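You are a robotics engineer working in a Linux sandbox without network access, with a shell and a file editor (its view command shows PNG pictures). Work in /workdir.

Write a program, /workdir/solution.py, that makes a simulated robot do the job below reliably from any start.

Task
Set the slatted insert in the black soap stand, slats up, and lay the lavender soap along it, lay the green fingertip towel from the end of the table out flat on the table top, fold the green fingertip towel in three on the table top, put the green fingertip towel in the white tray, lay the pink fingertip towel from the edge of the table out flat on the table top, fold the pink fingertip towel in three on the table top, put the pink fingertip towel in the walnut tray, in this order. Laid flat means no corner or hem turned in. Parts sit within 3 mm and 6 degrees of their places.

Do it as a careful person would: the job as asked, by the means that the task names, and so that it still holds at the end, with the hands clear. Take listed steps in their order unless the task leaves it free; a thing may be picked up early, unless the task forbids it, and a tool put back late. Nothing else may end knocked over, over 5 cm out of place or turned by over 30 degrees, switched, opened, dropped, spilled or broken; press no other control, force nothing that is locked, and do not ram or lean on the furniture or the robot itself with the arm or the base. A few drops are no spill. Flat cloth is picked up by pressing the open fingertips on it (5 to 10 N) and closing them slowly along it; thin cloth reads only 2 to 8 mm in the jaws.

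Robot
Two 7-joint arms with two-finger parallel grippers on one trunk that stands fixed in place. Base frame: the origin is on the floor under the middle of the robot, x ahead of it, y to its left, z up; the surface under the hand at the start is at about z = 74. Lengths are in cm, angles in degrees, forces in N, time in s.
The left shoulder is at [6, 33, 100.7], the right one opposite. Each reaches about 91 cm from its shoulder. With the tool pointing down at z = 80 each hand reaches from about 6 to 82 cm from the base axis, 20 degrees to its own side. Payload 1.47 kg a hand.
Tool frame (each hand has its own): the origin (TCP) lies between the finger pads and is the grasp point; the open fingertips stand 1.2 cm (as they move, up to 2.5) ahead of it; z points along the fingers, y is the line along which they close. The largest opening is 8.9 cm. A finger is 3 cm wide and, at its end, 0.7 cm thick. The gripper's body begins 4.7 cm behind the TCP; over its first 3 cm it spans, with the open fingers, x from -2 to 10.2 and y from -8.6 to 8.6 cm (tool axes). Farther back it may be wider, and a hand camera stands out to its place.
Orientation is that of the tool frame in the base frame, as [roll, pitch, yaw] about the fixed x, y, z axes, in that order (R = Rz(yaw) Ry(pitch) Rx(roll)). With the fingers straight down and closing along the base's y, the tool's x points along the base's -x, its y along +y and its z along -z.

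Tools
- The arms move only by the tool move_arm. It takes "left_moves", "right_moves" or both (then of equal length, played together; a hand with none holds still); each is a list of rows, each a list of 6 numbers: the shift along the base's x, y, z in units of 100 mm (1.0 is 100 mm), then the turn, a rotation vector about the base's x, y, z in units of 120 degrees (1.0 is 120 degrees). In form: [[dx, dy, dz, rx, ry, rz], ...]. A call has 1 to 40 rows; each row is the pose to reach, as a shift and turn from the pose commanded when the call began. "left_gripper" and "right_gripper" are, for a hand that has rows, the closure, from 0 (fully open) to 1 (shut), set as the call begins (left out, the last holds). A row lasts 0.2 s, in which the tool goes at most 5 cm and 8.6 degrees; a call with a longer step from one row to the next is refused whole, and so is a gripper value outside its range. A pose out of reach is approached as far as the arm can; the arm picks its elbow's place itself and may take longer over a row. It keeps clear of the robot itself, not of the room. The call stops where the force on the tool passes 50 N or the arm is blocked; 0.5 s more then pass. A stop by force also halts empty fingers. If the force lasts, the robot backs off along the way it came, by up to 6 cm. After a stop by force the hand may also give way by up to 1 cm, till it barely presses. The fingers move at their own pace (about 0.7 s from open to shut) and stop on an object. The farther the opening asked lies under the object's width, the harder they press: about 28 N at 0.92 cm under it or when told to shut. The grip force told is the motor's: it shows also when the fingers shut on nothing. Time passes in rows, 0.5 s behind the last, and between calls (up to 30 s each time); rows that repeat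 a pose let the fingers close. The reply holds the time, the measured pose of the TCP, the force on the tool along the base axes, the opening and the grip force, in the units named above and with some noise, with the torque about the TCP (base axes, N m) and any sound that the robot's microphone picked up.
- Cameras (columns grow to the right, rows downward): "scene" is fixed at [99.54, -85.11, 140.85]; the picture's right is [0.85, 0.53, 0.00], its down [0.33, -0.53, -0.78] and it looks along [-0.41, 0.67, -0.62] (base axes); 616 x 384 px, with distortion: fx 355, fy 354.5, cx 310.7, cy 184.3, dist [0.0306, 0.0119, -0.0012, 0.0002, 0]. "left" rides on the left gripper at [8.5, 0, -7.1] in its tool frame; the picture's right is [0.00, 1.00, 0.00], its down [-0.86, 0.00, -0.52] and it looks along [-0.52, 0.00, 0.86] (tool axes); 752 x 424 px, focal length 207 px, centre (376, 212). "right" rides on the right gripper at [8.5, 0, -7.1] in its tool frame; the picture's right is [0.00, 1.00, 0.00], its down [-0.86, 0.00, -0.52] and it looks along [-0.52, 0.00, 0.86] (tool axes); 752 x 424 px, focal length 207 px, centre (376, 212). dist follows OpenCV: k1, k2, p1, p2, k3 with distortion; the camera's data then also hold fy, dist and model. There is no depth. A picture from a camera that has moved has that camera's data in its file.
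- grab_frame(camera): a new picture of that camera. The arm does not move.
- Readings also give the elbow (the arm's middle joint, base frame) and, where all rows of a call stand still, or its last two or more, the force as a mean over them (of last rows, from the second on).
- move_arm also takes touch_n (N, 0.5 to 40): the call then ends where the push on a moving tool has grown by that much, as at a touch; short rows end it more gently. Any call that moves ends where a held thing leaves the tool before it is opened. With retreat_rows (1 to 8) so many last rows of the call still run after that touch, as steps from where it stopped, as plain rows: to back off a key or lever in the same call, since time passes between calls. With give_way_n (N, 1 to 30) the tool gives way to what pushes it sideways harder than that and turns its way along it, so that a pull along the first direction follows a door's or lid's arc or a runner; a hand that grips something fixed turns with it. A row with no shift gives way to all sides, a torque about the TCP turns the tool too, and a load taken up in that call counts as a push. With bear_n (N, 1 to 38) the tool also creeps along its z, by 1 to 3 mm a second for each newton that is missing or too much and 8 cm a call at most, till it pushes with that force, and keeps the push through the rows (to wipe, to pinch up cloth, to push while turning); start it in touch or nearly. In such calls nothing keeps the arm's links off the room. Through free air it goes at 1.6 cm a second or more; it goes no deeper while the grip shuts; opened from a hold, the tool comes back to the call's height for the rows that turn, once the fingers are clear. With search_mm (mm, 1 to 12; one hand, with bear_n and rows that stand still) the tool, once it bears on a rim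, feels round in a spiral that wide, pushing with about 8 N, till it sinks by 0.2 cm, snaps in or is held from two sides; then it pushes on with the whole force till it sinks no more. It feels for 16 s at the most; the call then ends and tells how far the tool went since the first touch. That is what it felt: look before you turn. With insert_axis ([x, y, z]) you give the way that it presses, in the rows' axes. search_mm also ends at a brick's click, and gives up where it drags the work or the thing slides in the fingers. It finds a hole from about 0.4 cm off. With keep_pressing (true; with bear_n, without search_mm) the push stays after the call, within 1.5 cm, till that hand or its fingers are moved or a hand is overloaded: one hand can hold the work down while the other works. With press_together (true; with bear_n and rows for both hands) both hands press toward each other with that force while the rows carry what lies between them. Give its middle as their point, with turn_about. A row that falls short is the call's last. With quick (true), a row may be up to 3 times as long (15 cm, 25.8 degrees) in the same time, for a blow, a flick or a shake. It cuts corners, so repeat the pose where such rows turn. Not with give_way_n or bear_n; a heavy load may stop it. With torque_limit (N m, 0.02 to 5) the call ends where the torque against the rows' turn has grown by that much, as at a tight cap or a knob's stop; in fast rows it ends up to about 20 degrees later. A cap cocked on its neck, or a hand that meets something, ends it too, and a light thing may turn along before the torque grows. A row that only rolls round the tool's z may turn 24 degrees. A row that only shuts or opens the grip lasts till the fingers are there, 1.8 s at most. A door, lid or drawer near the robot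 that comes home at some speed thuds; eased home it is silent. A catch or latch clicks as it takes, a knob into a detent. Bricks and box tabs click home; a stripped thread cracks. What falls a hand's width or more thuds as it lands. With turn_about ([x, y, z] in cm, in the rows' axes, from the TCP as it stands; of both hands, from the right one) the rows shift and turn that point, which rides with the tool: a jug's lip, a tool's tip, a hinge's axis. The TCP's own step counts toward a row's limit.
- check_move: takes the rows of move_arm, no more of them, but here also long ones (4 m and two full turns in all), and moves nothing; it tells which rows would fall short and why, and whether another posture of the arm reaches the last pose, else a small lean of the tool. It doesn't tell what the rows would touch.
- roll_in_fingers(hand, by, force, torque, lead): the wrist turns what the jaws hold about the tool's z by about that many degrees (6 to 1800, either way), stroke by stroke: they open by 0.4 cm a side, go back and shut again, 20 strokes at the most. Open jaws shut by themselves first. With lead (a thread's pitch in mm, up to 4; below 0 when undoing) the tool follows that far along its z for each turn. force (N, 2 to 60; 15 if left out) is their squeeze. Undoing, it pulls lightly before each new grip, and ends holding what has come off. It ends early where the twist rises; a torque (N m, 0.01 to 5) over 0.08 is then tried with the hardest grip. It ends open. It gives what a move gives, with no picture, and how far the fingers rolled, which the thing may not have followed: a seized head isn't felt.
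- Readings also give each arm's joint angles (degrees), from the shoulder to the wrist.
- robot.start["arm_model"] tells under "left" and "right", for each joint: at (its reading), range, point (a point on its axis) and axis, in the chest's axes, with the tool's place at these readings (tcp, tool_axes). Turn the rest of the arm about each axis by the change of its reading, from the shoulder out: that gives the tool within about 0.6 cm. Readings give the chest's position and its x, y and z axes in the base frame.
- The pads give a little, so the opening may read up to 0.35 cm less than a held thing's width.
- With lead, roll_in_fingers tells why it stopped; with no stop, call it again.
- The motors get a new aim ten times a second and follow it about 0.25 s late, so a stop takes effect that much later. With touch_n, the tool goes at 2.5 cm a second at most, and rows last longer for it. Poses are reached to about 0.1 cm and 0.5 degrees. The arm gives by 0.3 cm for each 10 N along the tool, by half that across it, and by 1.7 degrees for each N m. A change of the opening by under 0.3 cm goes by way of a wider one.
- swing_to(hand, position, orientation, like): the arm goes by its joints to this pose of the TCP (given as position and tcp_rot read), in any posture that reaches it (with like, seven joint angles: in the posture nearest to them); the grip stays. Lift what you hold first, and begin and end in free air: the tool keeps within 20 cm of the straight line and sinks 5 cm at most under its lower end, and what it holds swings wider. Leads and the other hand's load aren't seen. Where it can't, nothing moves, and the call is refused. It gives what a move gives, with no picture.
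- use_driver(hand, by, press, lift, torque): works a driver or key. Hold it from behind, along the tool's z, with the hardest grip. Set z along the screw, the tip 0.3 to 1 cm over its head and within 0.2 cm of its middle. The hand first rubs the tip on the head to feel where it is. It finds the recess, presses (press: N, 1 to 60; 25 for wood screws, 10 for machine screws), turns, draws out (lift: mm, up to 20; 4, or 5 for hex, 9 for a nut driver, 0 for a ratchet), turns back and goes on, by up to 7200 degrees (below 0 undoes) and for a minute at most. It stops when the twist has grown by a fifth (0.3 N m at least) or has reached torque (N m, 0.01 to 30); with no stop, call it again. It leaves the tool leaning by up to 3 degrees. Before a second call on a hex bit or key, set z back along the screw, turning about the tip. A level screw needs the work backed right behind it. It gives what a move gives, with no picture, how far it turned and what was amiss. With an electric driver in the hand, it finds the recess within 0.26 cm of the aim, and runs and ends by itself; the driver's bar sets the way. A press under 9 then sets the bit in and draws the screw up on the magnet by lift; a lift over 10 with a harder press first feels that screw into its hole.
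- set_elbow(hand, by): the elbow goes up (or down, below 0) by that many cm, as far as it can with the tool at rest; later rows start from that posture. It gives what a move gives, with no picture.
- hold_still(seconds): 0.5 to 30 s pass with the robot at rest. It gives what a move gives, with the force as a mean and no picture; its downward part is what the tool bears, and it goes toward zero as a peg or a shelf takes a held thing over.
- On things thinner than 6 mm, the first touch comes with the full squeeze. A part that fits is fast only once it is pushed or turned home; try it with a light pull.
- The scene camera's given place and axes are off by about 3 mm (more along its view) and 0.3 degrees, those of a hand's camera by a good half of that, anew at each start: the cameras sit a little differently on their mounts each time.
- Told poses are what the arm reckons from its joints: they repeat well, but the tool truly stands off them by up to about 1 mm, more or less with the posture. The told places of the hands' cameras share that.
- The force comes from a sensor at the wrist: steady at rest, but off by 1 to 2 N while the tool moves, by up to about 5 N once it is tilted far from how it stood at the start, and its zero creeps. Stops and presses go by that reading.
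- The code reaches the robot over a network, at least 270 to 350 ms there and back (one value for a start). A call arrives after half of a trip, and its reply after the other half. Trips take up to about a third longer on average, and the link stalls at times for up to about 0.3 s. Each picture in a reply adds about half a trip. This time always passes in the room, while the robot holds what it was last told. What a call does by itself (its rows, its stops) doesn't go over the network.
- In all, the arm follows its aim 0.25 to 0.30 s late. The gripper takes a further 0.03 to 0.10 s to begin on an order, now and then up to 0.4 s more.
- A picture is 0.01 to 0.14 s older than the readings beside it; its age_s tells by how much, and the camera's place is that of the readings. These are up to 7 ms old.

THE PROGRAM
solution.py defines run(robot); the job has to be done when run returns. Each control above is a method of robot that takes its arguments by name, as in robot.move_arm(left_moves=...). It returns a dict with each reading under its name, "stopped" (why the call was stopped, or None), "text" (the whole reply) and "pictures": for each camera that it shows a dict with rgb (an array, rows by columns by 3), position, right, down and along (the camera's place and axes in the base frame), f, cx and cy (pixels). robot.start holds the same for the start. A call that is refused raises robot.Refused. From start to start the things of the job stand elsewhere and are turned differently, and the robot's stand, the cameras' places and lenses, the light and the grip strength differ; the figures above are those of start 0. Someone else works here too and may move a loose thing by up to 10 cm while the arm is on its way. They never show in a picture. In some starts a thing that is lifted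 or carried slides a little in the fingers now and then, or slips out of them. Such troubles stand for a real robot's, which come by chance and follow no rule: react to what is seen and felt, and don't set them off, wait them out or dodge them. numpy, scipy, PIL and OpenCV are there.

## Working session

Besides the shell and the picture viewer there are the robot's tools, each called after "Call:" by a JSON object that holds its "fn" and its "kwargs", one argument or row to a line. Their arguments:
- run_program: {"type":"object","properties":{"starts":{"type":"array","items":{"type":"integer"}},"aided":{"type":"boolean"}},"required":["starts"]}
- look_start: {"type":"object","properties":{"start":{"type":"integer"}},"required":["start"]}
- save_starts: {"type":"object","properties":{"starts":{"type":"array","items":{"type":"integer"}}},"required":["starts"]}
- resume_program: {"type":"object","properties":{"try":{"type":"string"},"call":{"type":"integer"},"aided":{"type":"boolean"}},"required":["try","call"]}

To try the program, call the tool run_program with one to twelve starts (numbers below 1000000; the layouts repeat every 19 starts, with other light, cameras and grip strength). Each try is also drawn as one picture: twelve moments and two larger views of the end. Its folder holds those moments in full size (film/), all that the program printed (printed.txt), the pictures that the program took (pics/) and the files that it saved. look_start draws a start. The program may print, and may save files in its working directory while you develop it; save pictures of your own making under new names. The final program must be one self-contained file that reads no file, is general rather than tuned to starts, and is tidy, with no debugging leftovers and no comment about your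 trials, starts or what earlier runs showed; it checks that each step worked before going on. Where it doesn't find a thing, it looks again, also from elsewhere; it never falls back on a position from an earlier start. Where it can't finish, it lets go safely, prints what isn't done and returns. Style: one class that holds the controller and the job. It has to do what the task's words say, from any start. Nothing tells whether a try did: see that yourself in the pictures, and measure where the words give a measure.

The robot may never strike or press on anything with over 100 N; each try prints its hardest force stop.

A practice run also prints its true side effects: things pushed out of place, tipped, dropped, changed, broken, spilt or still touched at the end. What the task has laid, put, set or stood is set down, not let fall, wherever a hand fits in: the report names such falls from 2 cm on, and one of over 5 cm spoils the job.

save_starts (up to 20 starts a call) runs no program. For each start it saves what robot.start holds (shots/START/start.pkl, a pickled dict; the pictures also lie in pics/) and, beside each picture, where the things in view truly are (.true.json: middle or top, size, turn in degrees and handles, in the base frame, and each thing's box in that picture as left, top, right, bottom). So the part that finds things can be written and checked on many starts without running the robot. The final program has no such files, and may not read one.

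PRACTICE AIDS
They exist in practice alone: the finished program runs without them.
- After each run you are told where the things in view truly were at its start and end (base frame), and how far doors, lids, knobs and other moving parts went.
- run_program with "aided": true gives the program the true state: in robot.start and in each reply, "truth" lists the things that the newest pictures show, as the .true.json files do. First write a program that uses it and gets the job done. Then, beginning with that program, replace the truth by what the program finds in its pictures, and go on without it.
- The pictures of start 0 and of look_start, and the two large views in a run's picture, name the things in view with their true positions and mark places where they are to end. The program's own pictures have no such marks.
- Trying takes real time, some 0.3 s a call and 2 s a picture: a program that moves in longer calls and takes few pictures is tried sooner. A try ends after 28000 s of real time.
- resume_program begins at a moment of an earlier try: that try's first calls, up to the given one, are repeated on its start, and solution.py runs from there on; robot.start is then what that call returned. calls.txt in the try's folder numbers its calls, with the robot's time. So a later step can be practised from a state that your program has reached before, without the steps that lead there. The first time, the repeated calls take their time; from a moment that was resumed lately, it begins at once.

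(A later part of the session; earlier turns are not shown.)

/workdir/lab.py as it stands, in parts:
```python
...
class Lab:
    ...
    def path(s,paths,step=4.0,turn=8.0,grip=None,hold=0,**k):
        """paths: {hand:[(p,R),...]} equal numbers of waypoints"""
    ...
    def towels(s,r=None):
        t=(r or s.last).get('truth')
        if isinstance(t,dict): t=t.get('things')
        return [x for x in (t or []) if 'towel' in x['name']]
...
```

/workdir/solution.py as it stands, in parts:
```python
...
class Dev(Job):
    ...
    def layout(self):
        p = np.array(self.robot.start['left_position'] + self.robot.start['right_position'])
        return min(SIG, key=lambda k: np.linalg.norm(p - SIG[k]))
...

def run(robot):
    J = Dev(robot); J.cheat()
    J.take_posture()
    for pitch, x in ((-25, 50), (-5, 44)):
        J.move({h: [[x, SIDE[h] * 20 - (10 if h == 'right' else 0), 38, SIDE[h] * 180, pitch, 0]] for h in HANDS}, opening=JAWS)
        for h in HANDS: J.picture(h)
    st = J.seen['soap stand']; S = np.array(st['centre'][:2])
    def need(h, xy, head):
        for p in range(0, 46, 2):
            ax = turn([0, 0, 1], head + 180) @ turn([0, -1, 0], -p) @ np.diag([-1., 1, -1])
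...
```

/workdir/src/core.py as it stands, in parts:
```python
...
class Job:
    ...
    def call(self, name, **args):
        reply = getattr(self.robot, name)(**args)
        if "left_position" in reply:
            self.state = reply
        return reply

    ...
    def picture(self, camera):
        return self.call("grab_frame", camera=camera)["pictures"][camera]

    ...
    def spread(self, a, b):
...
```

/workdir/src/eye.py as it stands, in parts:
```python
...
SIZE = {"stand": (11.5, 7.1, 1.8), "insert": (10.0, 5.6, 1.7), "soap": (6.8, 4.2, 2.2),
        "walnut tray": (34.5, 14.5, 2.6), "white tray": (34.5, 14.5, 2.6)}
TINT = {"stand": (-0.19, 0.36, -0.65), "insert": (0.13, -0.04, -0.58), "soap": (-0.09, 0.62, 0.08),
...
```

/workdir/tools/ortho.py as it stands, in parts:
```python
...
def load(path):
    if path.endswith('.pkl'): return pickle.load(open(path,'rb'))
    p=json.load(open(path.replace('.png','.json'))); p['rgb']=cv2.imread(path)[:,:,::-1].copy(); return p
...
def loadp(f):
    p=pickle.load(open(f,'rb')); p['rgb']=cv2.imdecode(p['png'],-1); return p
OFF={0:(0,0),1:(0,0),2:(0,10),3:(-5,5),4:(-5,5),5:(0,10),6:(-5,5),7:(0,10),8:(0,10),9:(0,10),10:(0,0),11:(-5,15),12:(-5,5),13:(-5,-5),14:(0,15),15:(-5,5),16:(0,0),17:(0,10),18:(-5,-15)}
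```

```bash
cd /workdir && cp src/core.py src/core_old.py && cat > src/a_base.py <<'E'
"""Sets up the soap stand, then lays out, folds and puts away the two fingertip towels."""
import itertools

import cv2
import numpy as np
from scipy import ndimage
from scipy.spatial.transform import Rotation

HANDS = ("left", "right")
SIDE = {"left": 1, "right": -1}
SHOULDER = {"left": np.array([6.0, 33.0, 100.7]), "right": np.array([6.0, -33.0, 100.7])}
TABLE = 74.0      # height of the table top
TIP = 2.45        # the shut fingertips stand this far ahead of the TCP
JAWS = 8.88       # largest opening
REACH = 63.0      # largest stretch of an arm, see Job.stretch_of
LONG, SHORT = 30.0, 27.0    # sides of a towel

# Length, width, height and the radius of the edges.
SHAPE = {"stand": (11.5, 7.1, 1.8, 0.1), "insert": (10.0, 5.6, 1.7, 0.05), "soap": (6.8, 4.2, 2.2, 0.6),
         "walnut tray": (34.5, 14.5, 2.6, 0.3), "white tray": (34.5, 14.5, 2.6, 0.3)}
# Height of a part's foot in the stand, and of the fingertips over its foot when it is gripped.
SEAT = {"insert": 1.0, "soap": 2.7}
GRIP = {"insert": 0.7, "soap": 0.45}
# Tints (log R/G, log B/G, log G) against the wood of the table, and how far they spread.
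TINT = {"stand": ((-0.19, 0.36, -0.65), (0.1, 0.18, 0.6)), "soap": ((-0.09, 0.62, 0.08), (0.09, 0.16, 0.4)),
        "walnut tray": ((0.07, 0.17, -0.9), (0.25, 0.25, 0.5)), "white tray": ((-0.22, 0.39, 0.55), (0.1, 0.18, 0.45))}
CLOTH = {"green": np.array([-0.38, 0.15, -0.22]), "pink": np.array([0.09, 0.31, -0.3])}
VIEWPOINTS = (((50, 20), (50, -30)), ((55, 5), (52, -50)), ((43, 15), (54, -15)))


def unit(v):
    return np.asarray(v, float) / max(np.linalg.norm(v), 1e-9)


def distance(a, b):
    return np.linalg.norm(np.asarray(a)[..., :2] - np.asarray(b)[..., :2], axis=-1)


def heading(v):
    return np.degrees(np.arctan2(v[1], v[0]))


def direction(angle):
    return np.array([np.cos(np.radians(angle)), np.sin(np.radians(angle))])


def wrap(angle, period=360.0):
    return (angle + period / 2) % period - period / 2


def turn(axis, angle):
    return Rotation.from_rotvec(np.radians(angle) * np.asarray(axis, float)).as_matrix()


def box_corners(place, length, width):
    along, across = length / 2 * direction(place[2]), width / 2 * direction(place[2] + 90)
    return place[:2] + np.array([along - across, along + across, across - along, -along - across])


def outside(points, place, length, width):
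    """How far the points lie outside a rectangle; below zero inside it."""
    offset = points - place[:2]
    return np.maximum(np.abs(offset @ direction(place[2])) - length / 2, np.abs(offset @ direction(place[2] + 90)) - width / 2)


class Job:
    """The controller and the job.

    A pose is (x, y, height of the fingertips over the table, yaw, pitch); a place is (x, y, heading).
    """

    def __init__(self, robot):
        self.robot = robot
        self.state = robot.start
        self.stance = {h: np.array([SIDE[h] * 180.0, 0.0]) for h in HANDS}    # yaw and pitch, with whole turns kept
        self.holding = set()
        self.places = {}
        self.bounds = None     # near edge, right end and left end of the table
        self.middle = None     # middle of the free part of the table

    # ------------------------------------------------------------------ moving

    def call(self, name, **args):
        reply = getattr(self.robot, name)(**args)
        if "left_position" in reply:
            self.state = reply
        return reply

    def frame(self, hand):
        return (np.array(self.state[hand + "_position"], float),
                Rotation.from_euler("xyz", self.state[hand + "_tcp_rot"], degrees=True).as_matrix())

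    def pose(self, hand):
        position, axes = self.frame(hand)
        return np.r_[position + TIP * axes[:, 2] - [0, 0, TABLE], self.stance[hand]]

    def gap(self, hand):
        return self.state[hand + "_finger_gap"]

    @staticmethod
    def axes_of(pose):
        return turn([0, 0, 1], pose[3]) @ turn([0, 1, 0], pose[4]) @ np.diag([-1.0, 1, -1])

    @staticmethod
    def stretch_of(hand, pose, axes):
        """How far the shoulder is from the wrist's bend when the fingertips are at this pose."""
        arm = np.add(pose[:3], [0, 0, TABLE]) - (24.7 + TIP) * axes[:, 2] - SHOULDER[hand]
        along = arm @ axes[:, 2]
        return np.hypot(along, np.sqrt(max(arm @ arm - along ** 2, 0)) - 7.6)

    def tool_frame(self, hand, pose):
        """The TCP and the tool's axes for a pose; the tool leans outward as far as the reach needs."""
        tip, axes = pose[:3] + [0, 0, TABLE], self.axes_of(pose)
        if self.stretch_of(hand, pose, axes) > REACH:
            across = unit(np.cross(tip - SHOULDER[hand], [0, 0, 1]))
            low, high = 0.0, 50.0
            for _ in range(10):
                lean = (low + high) / 2
                low, high = (lean, high) if self.stretch_of(hand, pose, turn(across, lean) @ axes) > REACH else (low, lean)
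            axes = turn(across, high) @ axes
        return tip - TIP * axes[:, 2], axes

    def rows_for(self, routes, speed):
        """Cuts routes into rows: for each row and hand the TCP, the tool's axes and the stance."""
        last = {h: self.pose(h) for h in routes}
        before = {h: self.frame(h) for h in routes}
        rows = []
        for leg in zip(*routes.values()):
            goal = {h: np.r_[point, last[h][len(point):]] for h, point in zip(routes, leg)}
            steps = int(max(max(np.linalg.norm((goal[h] - last[h])[:3]) / (0.2 * speed),
                                np.linalg.norm((goal[h] - last[h])[3:]) / 8.3) for h in routes)) + 1
            for share in np.arange(1, steps + 1) / steps:
                pose = {h: last[h] + share * (goal[h] - last[h]) for h in routes}
                after = {h: self.tool_frame(h, pose[h]) for h in routes}
                shift = {h: after[h][0] - before[h][0] for h in routes}
                spin = {h: Rotation.from_matrix(after[h][1] @ before[h][1].T).as_rotvec(degrees=True) for h in routes}
                parts = int(max(max(np.linalg.norm(shift[h]) / 4.95, np.linalg.norm(spin[h]) / 8.5) for h in routes)) + 1
                rows += [{h: (before[h][0] + part * shift[h], turn(spin[h], part) @ before[h][1], pose[h][3:]) for h in routes}
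                         for part in np.arange(1, parts + 1) / parts]
                before = after
            last = goal
        return rows

    def move(self, routes, speed=24.0, opening=None, **options):
        """Moves the hands together through their poses (what a pose leaves out stays). True if they got there."""
        rows = self.rows_for(routes, speed)
        origin = {h: self.frame(h) for h in routes}
        for first in range(0, len(rows), 40):
            batch, args = rows[first:first + 40], dict(options)
            for h in routes:
                args[h + "_moves"] = [((row[h][0] - origin[h][0]) / 10).tolist()
                                      + (Rotation.from_matrix(row[h][1] @ origin[h][1].T).as_rotvec(degrees=True) / 120).tolist()
                                      for row in batch]
                if opening is not None and h not in self.holding:
                    args[h + "_gripper"] = float(np.clip(1 - opening / JAWS, 0, 1))
            reply = self.call("move_arm", **args)
            origin = batch[-1]
            short = reply["stopped"] or "approached as far" in reply["text"]
            if short:
                origin = min(batch, key=lambda row: sum(np.linalg.norm(row[h][0] - self.frame(h)[0])
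                                                        + 10 * np.linalg.norm(row[h][1] - self.frame(h)[1]) for h in routes))
            self.stance.update({h: origin[h][2] for h in routes})
            if short:
                return False
        return True

    def jaws(self, hands, opening, rows=3, **options):
        for h in hands:
            options[h + "_moves"] = [[0.0] * 6] * rows
            if opening is not None:
                options[h + "_gripper"] = float(np.clip(1 - opening / JAWS, 0, 1))
        self.call("move_arm", **options)

    def release(self, hands, opening):
        self.jaws(hands, opening)
        self.holding -= set(hands)

    def travel(self, goals, opening=None, clear=10.0):
        """Takes hands to their goals by way of a clear height; other empty hands go out of the way."""
        goals = {h: goals.get(h) or self.parked(h) for h in HANDS if h in goals or h not in self.holding}
        routes = {}
        for h, goal in goals.items():
            now = self.pose(h)
            rise = max(now[2], clear) if distance(now, goal) > 3 else now[2]
            routes[h] = [[*now[:2], rise], [*goal[:2], max(goal[2], min(rise, clear)), *goal[3:]], goal]
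        return self.move(routes, opening=opening)

    def parked(self, hand):
        return [42, np.clip(self.middle[1] + SIDE[hand] * 38, -60, self.bounds[2] - 3), 25, SIDE[hand] * 180, 0]

    @staticmethod
    def yaw_for(hand, closing, near=205):
        """The yaw at which the jaws close along this heading."""
        near *= SIDE[hand]
        return near + wrap(closing - 90 - near, 180)

    def take_posture(self):
        """Brings both arms into an elbow-up posture with the wrists mid-range."""
        for h in HANDS:
            self.call("swing_to", hand=h, position=[44.0, SIDE[h] * 22.0, 104.0], orientation=[180.0, 0.0, 0.0],
                      like=[16, -18, 0, 125, 0, 73, 16])
            self.stance[h] = np.array([SIDE[h] * 180.0, 0.0])

E
cat > src/b_eye.py <<'E'
    # ------------------------------------------------------------------ seeing

    def picture(self, hand):
        return dict(self.call("grab_frame", camera=hand)["pictures"][hand], gap=self.gap(hand))

    @staticmethod
    def project(picture, points):
        rays = np.asarray(points, float) - picture["position"]
        depth = np.maximum(rays @ picture["along"], 1e-3)
        x, y = rays @ picture["right"] / depth, rays @ picture["down"] / depth
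        if "dist" in picture:
            k1, k2, p1, p2, k3 = picture["dist"]
            r = x * x + y * y
            gain = 1 + r * (k1 + r * (k2 + r * k3))
            x, y = x * gain + 2 * p1 * x * y + p2 * (r + 2 * x * x), y * gain + p1 * (r + 2 * y * y) + 2 * p2 * x * y
        pixels = [picture["cx"] - 0.5 + picture["f"] * x, picture["cy"] - 0.5 + picture.get("fy", picture["f"]) * y]
        return np.clip(np.stack(pixels, -1), -1e4, 1e4).astype(np.float32)

    def top_view(self, picture, centre, half, height, cell):
        """A map of the picture at one height: each cell's place and its tint against the wood (NaN where unseen)."""
        image = cv2.GaussianBlur(picture["rgb"].astype(np.float32), (0, 0), 0.7)
        rows, columns = np.indices(image.shape[:2])
        down, aside = (rows - picture["cy"]) / picture["f"], np.abs(columns - picture["cx"]) / picture["f"]
        inner = picture["gap"] / 24 - 0.03
        fingers = (down > 0.03 + picture["gap"] / 80) & (aside > inner) & (aside < inner + 0.1 + down)
        image[fingers | (down > 0.7)] = np.nan
        steps = np.arange(-half, half, cell)
        xy = np.stack(np.meshgrid(centre[0] + steps, centre[1] + steps, indexing="ij"), -1)
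        pixels = self.project(picture, np.dstack([xy, np.full(xy.shape[:2], TABLE + height)]))
        log = np.log(cv2.remap(image, pixels, None, cv2.INTER_LINEAR, borderValue=[np.nan] * 3) + 4)
        tint = np.stack([log[..., 0] - log[..., 1], log[..., 2] - log[..., 1], log[..., 1]], -1)
        wood = np.array([0.24, -0.42, 0.0])
        for radius in (0.2, 0.1):
            alike = (distance(tint, wood) < radius) & (tint[..., 2] > 3.8)
            wood = np.median(tint[alike], axis=0) if alike.any() else wood
        return xy, tint - wood

    def on_table(self, xy):
        near, right, left = self.bounds
        return (xy[..., 0] > near + 0.2) & (xy[..., 1] > right) & (xy[..., 1] < left - 0.2)

    def measure_table(self, pictures):
        found = []
        for picture in pictures:
            xy, tint = self.top_view(picture, (60, -25), 95, 0, 0.25)
            wood = ndimage.binary_opening((distance(tint, [0, 0]) < 0.17) & (tint[..., 2] > -0.8), iterations=2)
            labels = ndimage.label(wood)[0]
            wood = labels == np.argmax(np.bincount(labels[wood], minlength=1))
            near = np.percentile(xy[wood.argmax(0)[wood.any(0)], 0, 0], 12)
            found.append((near, *np.percentile(xy[wood][:, 1], [0.2, 99.8])))
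        found = np.array(found)
        self.bounds = found[:, 0].mean(), found[:, 1].min(), found[:, 2].max()

    def find(self, picture, thing, centre, half):
        """Where a thing is roughly, and how clearly it shows: the insert by its slots, the others by their tint."""
        length, width, height, _ = SHAPE[thing]
        xy, tint = self.top_view(picture, centre, half, 0.7 * height, 0.25)
        if thing == "insert":
            like = 2 * np.clip(tint[..., 2], -1.5, 0.3)
        else:
            like = np.clip(2.5 * np.exp(-0.5 * np.sum(((tint - TINT[thing][0]) / TINT[thing][1]) ** 2, -1)) - 0.45, 0, 1)
        like = np.nan_to_num(like) * self.on_table(xy)
        steps = np.arange(-int(2.3 * length) - 9, int(2.3 * length) + 10) * 0.25
        grid = np.stack(np.meshgrid(steps, steps, indexing="ij"), -1)
        best = (0.0, np.r_[centre[:2], 0])
        for angle in range(-90, 90, 5):
            out, aside = outside(grid, np.array([0, 0, angle]), length, width), grid @ direction(angle + 90)
            masks = [(out < 0, (out > 0.3) & (out < 2))]
            if thing == "insert":
                masks = [((out < 0) & (np.abs(aside - slat) < 0.3), (out < 0) & (np.abs(aside - slot) < 0.25))
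                         for slot, slat in ((-1.57, -0.78), (0, -0.78), (0, 0.78), (1.57, 0.78))]
            score = np.min([cv2.filter2D(like, -1, more / more.sum() - less / less.sum(), borderType=cv2.BORDER_CONSTANT)
                            for more, less in masks], axis=0)
            k = np.unravel_index(np.argmax(score), score.shape)
            if score[k] > best[0]:
                best = (score[k], np.r_[xy[k], angle])
        return best

    @staticmethod
    def blocks(thing):
        """A thing's shape as convex point clouds: one rounded box, or the insert's four slats."""
        length, width, height, radius = SHAPE[thing]
        boxes = [(0, width, 0)]
        if thing == "insert":
            boxes = [(y, 0.9, 0.9) for y in np.linspace(0.45 - width / 2, width / 2 - 0.45, 4)]
        ball = radius * np.array([unit(v) for v in itertools.product(range(-2, 3), repeat=3)])
        cores = [itertools.product((radius - length / 2, length / 2 - radius), (y - w / 2 + radius, y + w / 2 - radius),
                                   (foot + radius, height - radius)) for y, w, foot in boxes]
        return [(np.array(list(core))[:, None] + ball).reshape(-1, 3) for core in cores]

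    def fit(self, picture, thing, place, foot=0.0, span=(1.2, 0.7, 9)):
        """Refines a place until the thing's outline lies on the picture's edges. Gives the edges' strength too."""
        colours = np.sqrt(picture["rgb"].astype(np.float32) + 4) @ np.float32([[1, -1, 0], [0, -1, 1], [0.15, 0.15, 0.15]]).T

        def pixels(points, places):
            c, s = direction(places[:, 2:3])
            return self.project(picture, np.stack([places[:, :1] + c * points[:, 0] - s * points[:, 1],
                                                   places[:, 1:2] + s * points[:, 0] + c * points[:, 1],
                                                   0 * c + points[:, 2] + TABLE + foot], -1))

        for blur, scale in ((1.6, 1), (0.8, 0.3), (0.8, 0.08)):
            points, normals = [], []
            for block in self.blocks(thing):
                seen = pixels(block, place[None])[0]
                hull = cv2.convexHull(seen, returnPoints=False)[:, 0]
                for a, b in zip(hull, np.roll(hull, -1)):
                    count = min(round(distance(seen[a], seen[b]) / 3), 60)
                    points += [block[a] + (block[b] - block[a]) * (k + 0.5) / count for k in range(count)]
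                    normals += [unit(seen[b] - seen[a])[::-1] * [1.5 * blur, -1.5 * blur]] * count
            trials = np.array(list(itertools.product(*(np.linspace(-1, 1, n) for n in (17, 13, 9))))) * span * scale
            places = place + trials @ turn([0, 0, 1], place[2]).T
            at, normals = pixels(np.array(points), places), np.float32(normals)
            image = cv2.GaussianBlur(colours, (0, 0), blur)
            jump = cv2.remap(image, at + normals, None, cv2.INTER_LINEAR) - cv2.remap(image, at - normals, None, cv2.INTER_LINEAR)
            score = np.sqrt(np.linalg.norm(jump, axis=-1)).mean(1)
            place = places[np.argmax(score)]
        return score.max(), place

    def outline(self, picture, colour, centre, half=34, height=0.4):
        """The rim of a towel as an anticlockwise ring of points 0.25 cm apart, or None."""
        xy, tint = self.top_view(picture, centre, half, height, 0.1)
        own = CLOTH[colour]
        share = tint[..., :2] @ own[:2] / (own[:2] @ own[:2])
        aside = np.abs(tint[..., :2] @ unit([-own[1], own[0]]))
        mask = ((share > 0.5) & (aside < 0.15) & (tint[..., 2] > -1.4)
                & (tint[..., 0] + tint[..., 2] < own[0] + own[2] + 0.42) & self.on_table(xy))
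        if colour == "pink":
            mask &= outside(xy, self.places["walnut tray"], *SHAPE["walnut tray"][:2]) > 1.5
        mask = cv2.morphologyEx(mask.astype(np.uint8), cv2.MORPH_OPEN, np.ones((5, 5), np.uint8))
        contour = max(cv2.findContours(mask, cv2.RETR_EXTERNAL, cv2.CHAIN_APPROX_NONE)[0], key=cv2.contourArea, default=None)
        if contour is None or cv2.contourArea(contour) < 6000:
            return None
        ring = ndimage.gaussian_filter1d(xy[contour[:, 0, 1], contour[:, 0, 0]], 2, axis=0, mode="wrap")
        if cv2.contourArea(ring.astype(np.float32), oriented=True) < 0:
            ring = ring[::-1]
        run = np.r_[0, np.cumsum(distance(ring[1:], ring[:-1]))]
        return np.stack([np.interp(np.arange(0, run[-1], 0.25), run, ring[:, k]) for k in range(2)], -1)

    def look_around(self, *things):
        """Finds things or towels from high over the table, from other viewpoints if need be."""
        missing = list(things)
        for spots in VIEWPOINTS:
            self.travel({h: [*spot, 38, SIDE[h] * 180, 25] for h, spot in zip(HANDS, spots)}, JAWS)
            pictures = [self.picture(h) for h in HANDS]
            if self.bounds is None:
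                self.measure_table(pictures)
            for thing in list(missing):
                if thing in CLOTH:
                    rings = [self.outline(p, thing, (60, -10), 65, 1.0) for p in pictures if thing == "green" or "walnut tray" in self.places]
                    seen = [(self.area(ring) * 10, ring) for ring in rings if ring is not None][:1]
                else:
                    seen = [self.find(p, thing, (60, -20), 62) for p in pictures]
                score, place = max(seen, key=lambda pair: pair[0], default=(0, None))
                self.log("look", thing, round(score, 2), place if thing in SHAPE else place is not None and place.mean(0))  # DEV
                if score > 0.4:
                    self.places[thing] = place
                    missing.remove(thing)
            if not missing:
                return
        raise LookupError("cannot find: " + ", ".join(missing))

    def find_free_area(self, other=None):
        """The middle of the table's free part: between the trays and the other towel, before the stand."""
        right = max(box_corners(self.places[t], *SHAPE[t][:2])[:, 1].max() for t in ("walnut tray", "white tray"))
        left = self.places[other][:, 1].min() if other else self.bounds[2]
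        self.middle = np.array([self.bounds[0] + 17.5, right + np.clip((left - right) / 2, 17.5, 21)])

E
cat > src/c_parts.py <<'E'
    # ------------------------------------------------------------------ the soap stand

    def approach_for(self, hand, place):
        """The least pitch at which a hand reaches a place with its jaws across it, and the heading of its fingers."""
        radial = heading(place[:2] - SHOULDER[hand][:2])
        head = radial + wrap(place[2] - radial, 180)
        for pitch in range(0, 34, 2):
            pose = [*place[:2], 1, 180 + head, pitch]
            if self.stretch_of(hand, pose, self.axes_of(pose)) < REACH - 0.4:
                return pitch, head
        return np.inf, head

    def plan_for(self, part):
        """The hand and pitch to take a part with, and whether that grip will do at the stand too."""
        pitches = {h: [self.approach_for(h, self.places[t])[0] for t in (part, "stand")] for h in HANDS}
        nearest = sorted(HANDS, key=lambda h: distance(SHOULDER[h], self.places[part]))
        hand = min(nearest, key=lambda h: max(pitches[h]))
        if max(pitches[hand]) <= 12:
            return hand, max(pitches[hand]), True
        hand = min(nearest, key=lambda h: pitches[h][0])
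        return hand, pitches[hand][0], False

    def over(self, hand, place, height, pitch):
        """The pose at which the lower corners of the pads are this high over the middle of a place."""
        head = self.approach_for(hand, place)[1]
        xy = place[:2] + min(0.035 * pitch, 0.7) * direction(head)
        return [*xy, height + 1.5 * np.sin(np.radians(pitch)), SIDE[hand] * 180 + head, pitch]

    def look_closely(self, hand, thing, pitch, foot=0.0):
        """Hovers over a thing and measures it. Gives the picture, or None if the thing is no longer under the hand."""
        expected = self.places[thing]
        self.travel({hand: self.over(hand, expected, 9, pitch)}, JAWS)
        picture = self.picture(hand)
        score, place = self.fit(picture, thing, expected, foot)
        self.log("close", thing, round(score, 2), place, expected)  # DEV
        if foot == 0 and (thing != "stand" or score < 0.75):
            clear, rough = self.find(picture, thing, expected, 20)
            self.log("rough", thing, round(clear, 2), rough)  # DEV
            if clear < 0.4:
                self.look_around(thing)
                return None
            score, place = max((score, place), self.fit(picture, thing, rough), key=lambda pair: pair[0])
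        self.places[thing] = place
        return picture if distance(place, expected) < 2 and abs(wrap(place[2] - expected[2], 180)) < 15 else None

    def inspect_stand(self, hand, pitch):
        for _ in range(4):
            picture = self.look_closely(hand, "stand", pitch)
            if picture is not None:
                return picture
        raise LookupError("cannot find: stand")

    def seen_in_stand(self, picture, part):
        """Where a part lies in the stand, or None if it is not there."""
        stand = self.places["stand"]
        score, place = self.fit(picture, part, stand, SEAT[part], (1.5, 0.7, 9))
        self.log("in stand", part, round(score, 2), place - stand)  # DEV
        return place if score > 0.85 else None

    def slide_nearer(self, hand, part):
        """Draws a part that is too far to grip toward the robot, with the fingertips on its top."""
        place, top = self.places[part], SHAPE[part][2]
        radial = heading(place[:2] - SHOULDER[hand][:2])
        others = np.vstack([box_corners(self.places[t], *SHAPE[t][:2]) for t in SHAPE if t != part] + [self.places["green"]])
        goals = [place[:2] - 7 * direction(radial + swerve) for swerve in (0, 20, -20, 40, -40)]
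        goal = max(goals, key=lambda xy: min(distance(others, xy).min(), 8))
        spot = place[:2] + 1.3 * direction(radial)
        self.travel({hand: [*spot, top + 2.5, SIDE[hand] * 180 + radial, 30]}, 2.5)
        self.move({hand: [[*spot, top - 0.3]]}, speed=2, touch_n=3)
        self.jaws([hand], None, bear_n=5)
        self.move({hand: [[*(spot + goal - place[:2]), self.pose(hand)[2]]]}, speed=4, bear_n=5)
        self.places[part] = np.r_[goal, place[2]]

    def take_part(self, hand, part, pitch, foot, grip):
        width = SHAPE[part][1]
        self.move({hand: [self.over(hand, self.places[part], foot + SHAPE[part][2] + 1, pitch)]}, opening=width + 1.5)
        if self.move({hand: [self.over(hand, self.places[part], foot + grip, pitch)]}, speed=2.5, touch_n=6):
            self.jaws([hand], width - 1)
            if abs(self.gap(hand) - width) < 0.4:
                self.holding.add(hand)
                return True
            self.jaws([hand], width + 1.5)
        return False

    def set_down(self, hand, pose, above):
        """Lowers the held part until it rests. Gives how much higher that was than the pose."""
        self.move({hand: [[*pose[:2], self.pose(hand)[2], *pose[3:]], [*pose[:2], pose[2] + above]]}, speed=8)
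        self.move({hand: [[*pose[:2], pose[2] - 0.7]]}, speed=1.2, touch_n=3)
        return self.pose(hand)[2] - pose[2]

    def carry_part(self, hand, part, place, pitch, grip):
        pose = self.over(hand, place, 3.8 + grip, pitch)
        self.move({hand: [[*self.pose(hand)[:2], pose[2]], pose]}, speed=14)
        return self.gap(hand) > SHAPE[part][1] - 0.5

    def seat_part(self, hand, part, goal, pitch, grip):
        """Measures the part in the jaws over the stand and sets it in. The camera's own error cancels out."""
        score, held = self.fit(self.picture(hand), part, goal, 3.8, (1.8, 0.6, 6))
        self.log("held", round(score, 2), held - goal)  # DEV
        error = np.r_[(held - goal)[:2], 0]
        rest = self.set_down(hand, self.over(hand, goal - error, SEAT[part] + grip, pitch), 1.0)
        self.log("rest", rest)  # DEV
        return abs(rest) < 0.45

    def put_aside(self, hand, part, pitch, grip):
        other = self.places["soap" if part == "insert" else "insert"]
        spot = max((np.r_[self.middle + [2, y], 0] for y in (0, 9, -9)), key=lambda place: min(distance(place, other), 14))
        if self.carry_part(hand, part, spot, pitch, grip):
            self.set_down(hand, self.over(hand, spot, grip, pitch), 1.2)
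        self.places[part] = spot

    def set_in_stand(self, part):
        """Puts the insert into the stand, or the soap along the insert, and checks how it sits."""
        seat = np.zeros(3)
        for attempt in range(12):
            hand, pitch, direct = self.plan_for(part)
            self.log("plan", part, hand, pitch, direct)  # DEV
            if np.isinf(pitch):
                self.slide_nearer(hand, part)
                self.look_closely(hand, part, 25)
                continue
            lies = None
            if direct:
                picture = self.inspect_stand(hand, pitch)
                lies = self.seen_in_stand(picture, part)
                if part == "soap" and lies is None:
                    insert = self.seen_in_stand(picture, "insert")
                    seat = seat if insert is None else 0.6 * (insert - self.places["stand"])
                goal = self.places["stand"] + seat
                if lies is not None and distance(lies, goal) < 0.18 and abs(lies[2] - goal[2]) < 3:
                    self.places[part] = lies
                    return True
            if lies is not None:
                self.places[part] = lies
            elif self.look_closely(hand, part, pitch) is None or self.plan_for(part)[0] != hand:
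                continue
            grip = GRIP[part] if direct else 0.2
            if self.take_part(hand, part, pitch, 0 if lies is None else SEAT[part], grip):
                if direct and self.carry_part(hand, part, goal, pitch, grip) and self.seat_part(hand, part, goal, pitch, grip):
                    self.places[part] = goal
                elif self.gap(hand) > SHAPE[part][1] - 0.5:
                    self.put_aside(hand, part, pitch, grip)
                self.release([hand], SHAPE[part][1] + 1.2)
            self.move({hand: [[*self.pose(hand)[:2], 9]]})
        return False

E
cat > src/d_cloth.py <<'E'
    @staticmethod
    def area(ring):
        return cv2.contourArea(ring.astype(np.float32)) / (LONG * SHORT)

E
cat > src/dev.py <<'E'

import time, pickle, sys
np.set_printoptions(precision=2, suppress=True, linewidth=200, legacy='1.25')
SIG = {SIGS}
class Dev(Job):
    def __init__(self, robot):
        self.t0 = time.time(); self.f = open('log.txt', 'w'); self.n = 0; self.truth = robot.start.get('truth'); self.seen = {}
        super().__init__(robot)
        self.note_truth(robot.start)
    def note_truth(self, r):
        if r.get('truth'):
            self.truth = r['truth']
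            for t in r['truth']: self.seen[t['name']] = t
    def log(self, *a):
        print(f"[{time.time()-self.t0:4.0f} {self.state['time']:5.1f} #{self.n}]", *a, file=self.f, flush=True)
    def call(self, name, **args):
        r = super().call(name, **args); self.n += 1; self.note_truth(r)
        who = []; fr = sys._getframe(1)
        while fr and len(who) < 3:
            if fr.f_code.co_name not in ('call', 'move', 'jaws', 'picture', 'release', '<genexpr>', '<listcomp>', '<dictcomp>'): who.append(fr.f_code.co_name)
            fr = fr.f_back
        if name == 'move_arm':
            s = ' '.join(f"{h[0].upper()}{np.round(self.pose(h)[:3],1).tolist()} F{r[h+'_contact_force']} g{self.gap(h)}" for h in HANDS if h + '_moves' in args)
            extra = ' | '.join(l for l in r['text'].split('\n') if not l.startswith(('time', 'left_', 'right_', 'chest', 'left joints', 'right joints')))
            extra = extra.replace('the force on the tool changed by as much as was asked', 'TOUCH').split('; the commanded pose')[0]
            self.log('mv', '<'.join(who[:2]), len(args.get('left_moves') or args.get('right_moves')), s, extra[:260])
        elif name == 'grab_frame':
            p = dict(r['pictures'][args['camera']]); p['truth'] = r.get('truth'); p['who'] = who; p['state'] = {k: v for k, v in self.state.items() if k not in ('pictures', 'text', 'truth')}
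            p['gap'] = self.state.get(args['camera'] + '_finger_gap'); p['middle'] = self.middle; p['bounds'] = self.bounds; p['places'] = dict(self.places); p['tag'] = getattr(self, 'tag', '')
            rgb = p.pop('rgb'); p['png'] = cv2.imencode('.png', rgb)[1]
            pickle.dump(p, open(f'p{self.n:03d}_{args["camera"]}.pkl', 'wb'))
            self.log('pic', args['camera'], '<'.join(who), [(t['own_corners'], t['lies_open']) for t in (r.get('truth') or []) if 'towel' in t['name'] and self.middle is not None and distance(t['centre'], self.middle) < 22])
        else: self.log(name, r['text'][:60].replace('\n', ' | '), r.get('stopped'))
        return r
    def layout(self):
        p = np.array(self.robot.start['left_position'] + self.robot.start['right_position'])
        return min(SIG, key=lambda k: np.linalg.norm(p - SIG[k]))
    def begin(self):
        self.take_posture()
        self.look_around('stand', 'insert', 'soap', 'walnut tray', 'white tray', 'green', 'pink')
        self.find_free_area('pink'); self.log('bounds', self.bounds, 'middle', self.middle)
E
cat > tools/build.py <<'E'
import sys,pickle,glob
sig={s:(lambda d:d['left_position']+d['right_position'])(pickle.load(open(f'/workdir/shots/{s}/start.pkl','rb'))) for s in range(19)}
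core=''.join(open(f).read() for f in sorted(glob.glob('/workdir/src/[a-f]_*.py')))
open('/workdir/src/core.py','w').write(core)
if sys.argv[1]=='final':
    text=''.join(l for l in core.splitlines(True) if '# DEV' not in l)
else:
    text=core.split('\ndef run(robot)')[0]+open('/workdir/src/dev.py').read().replace('{SIGS}',repr(sig))+open(sys.argv[1]).read()
open('/workdir/solution.py','w').write(text)
compile(text,'solution.py','exec')
E
cat > exp/e7.py <<'E'

def run(robot):
    J = Dev(robot); J.begin()
    print(J.set_in_stand('insert') and J.set_in_stand('soap'))
E
python3 tools/build.py exp/e7.py && cat > tools/t_over.py <<'E'
import sys,glob,time,re; sys.path.insert(0,'tools'); sys.path.insert(0,'src')
from ortho import loadp,OFF
from core import *
np.set_printoptions(precision=1,suppress=True,linewidth=170,legacy='1.25')
for d in sys.argv[1:]:
    J=Job.__new__(Job); J.places={}; J.bounds=None; J.log=lambda *a:print('',a[1],a[2],a[3],end=';'); J.travel=lambda *a:None
    s=int(re.search(r'start(\d+)',d).group(1))
    P=[dict(loadp(f),gap=8.88) for f in sorted(glob.glob(d+'/p*.pkl'))[:2]]; J.picture=lambda h:P[h=='right']
    J.look_around('stand','insert','soap','walnut tray','white tray','green','pink'); J.find_free_area('pink')
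    print('\n  ->',s,OFF[s%19],np.round(J.bounds,1),J.middle, J.places['pink'][:,1].min().round(1))
E
python3 tools/t_over.py runs/008*
```

```text
 stand 0.98 [ 67.2  -8.8 -90. ]; insert 0.92 [80.2  2.5 20. ]; soap 0.99 [ 64.8 -20.2 -35. ]; walnut tray 0.6 [ 48.2 -33.    0. ]; white tray 0.83 [ 54.8 -53.8   0. ]; green 2.15 [64.1 25.4]; pink 3.36 [38.6 23. ];
  -> 0 (0, 0) [ 27.1 -99.2  37.8] [44.6 -5.5] 14.7
 stand 0.98 [ 66.8  -8.2 -90. ]; insert 0.8 [ 57.8 -18.  -85. ]; soap 0.97 [ 72.2  10.2 -75. ]; walnut tray 0.67 [ 49.8 -33.   -5. ]; white tray 0.86 [ 52.  -54.2   0. ]; green 2.13 [63.9 25.4]; pink 3.3 [38.6 23. ];
  -> 1 (0, 0) [ 26.9 -98.   37.8] [44.4 -4.7] 14.8
 stand 0.96 [ 61.8   6.5 -90. ]; insert 1.01 [52.8 19.2 80. ]; soap 0.97 [52.5 -3.  20. ]; walnut tray 0.8 [ 45.8 -18.2   5. ]; white tray 0.93 [ 48.5 -38.8   0. ]; green 2.19 [58.6 40. ]; pink 1.69 [33.2 34. ];
  -> 11 (-5, 15) [ 22.1 -83.2  52.2] [39.6 10. ] 29.5
 stand 0.97 [ 67.2  -8.2 -90. ]; insert 1.26 [58.  5. 75.]; soap 0.98 [ 71.5 -23.5 -45. ]; walnut tray 0.74 [ 47.5 -30.8  -5. ]; white tray 0.84 [ 49. -54. -10.]; green 2.13 [64.  25.2]; pink 3.41 [43.2 26.4];
  -> 16 (0, 0) [ 27.2 -98.5  37.5] [44.8 -1.9] 18.2
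 stand 0.97 [ 62.  -23.5 -90. ]; insert 1.44 [57.5 -6.8 75. ]; soap 0.97 [ 71.2 -35.  -65. ]; walnut tray 0.45 [ 43.  -54.5   0. ]; white tray 0.83 [ 48.5 -69.    5. ]; green 2.11 [58.9 10. ]; pink 2.8 [33.7  8.6];
  -> 18 (-5, -15) [  22.  -113.5   22.5] [ 39.5 -26.2] 2.1
 stand 0.97 [ 62.   -3.2 -90. ]; insert 1.19 [78.8 11.2 10. ]; soap 0.97 [ 70.8  -9.2 -30. ]; walnut tray 0.76 [ 45.  -27.8   0. ]; white tray 0.84 [ 48.8 -50.   -5. ]; green 2.18 [58.7 30.2]; pink 3.32 [33.3 27.6];
  -> 3 (-5, 5) [ 22.  -93.2  42.5] [39.5 -0.4] 19.7
 stand 0.95 [ 67.    1.5 -90. ]; insert 0.99 [ 61.5  18.2 -45. ]; soap 0.95 [75.8 10.  80. ]; walnut tray 0.84 [ 50.2 -22.5   5. ]; white tray 0.85 [ 52.8 -42.8   0. ]; green 2.13 [64. 35.]; pink 2.83 [39.  32.4];
  -> 5 (0, 10) [ 27.1 -87.8  47.5] [44.6  5.4] 24.6
 stand 0.98 [ 67.5   1.8 -90. ]; insert 1.36 [ 82.8   9.8 -70. ]; soap 0.94 [60.5 13.  85. ]; walnut tray 0.83 [ 51.2 -22.5  -5. ]; white tray 0.89 [ 53.5 -44.    0. ]; green 2.16 [63.6 35.4]; pink 3.46 [42.8 34.2];
  -> 8 (0, 10) [ 27.2 -88.2  47.8] [44.8  5.5] 24.8
```

```bash
cd /workdir && python3 - <<'E'
s=open('src/a_base.py').read()
s=s.replace("VIEWPOINTS = (((50, 20), (50, -30)), ((55, 5), (52, -50)), ((43, 15), (54, -15)))",
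"# Places (x, y) and pitch of the left and the right hand for a look over the whole table.\nVIEWPOINTS = (((50, 20, 25), (47, -30, 10)), ((44, 12, 10), (52, -42, 25)), ((54, 0, 25), (45, -55, 10)))")
open('src/a_base.py','w').write(s)
s=open('src/b_eye.py').read()
s=s.replace("{h: [*spot, 38, SIDE[h] * 180, 25] for h, spot in zip(HANDS, spots)}","{h: [x, y, 38, SIDE[h] * 180, pitch] for h, (x, y, pitch) in zip(HANDS, spots)}")
s=s.replace("if ring is not None][:1]","if ring is not None]").replace("if score > 0.4:","if score > 0.55:")
open('src/b_eye.py','w').write(s)
E
python3 tools/build.py exp/e7.py
```

```text
(no output)
```

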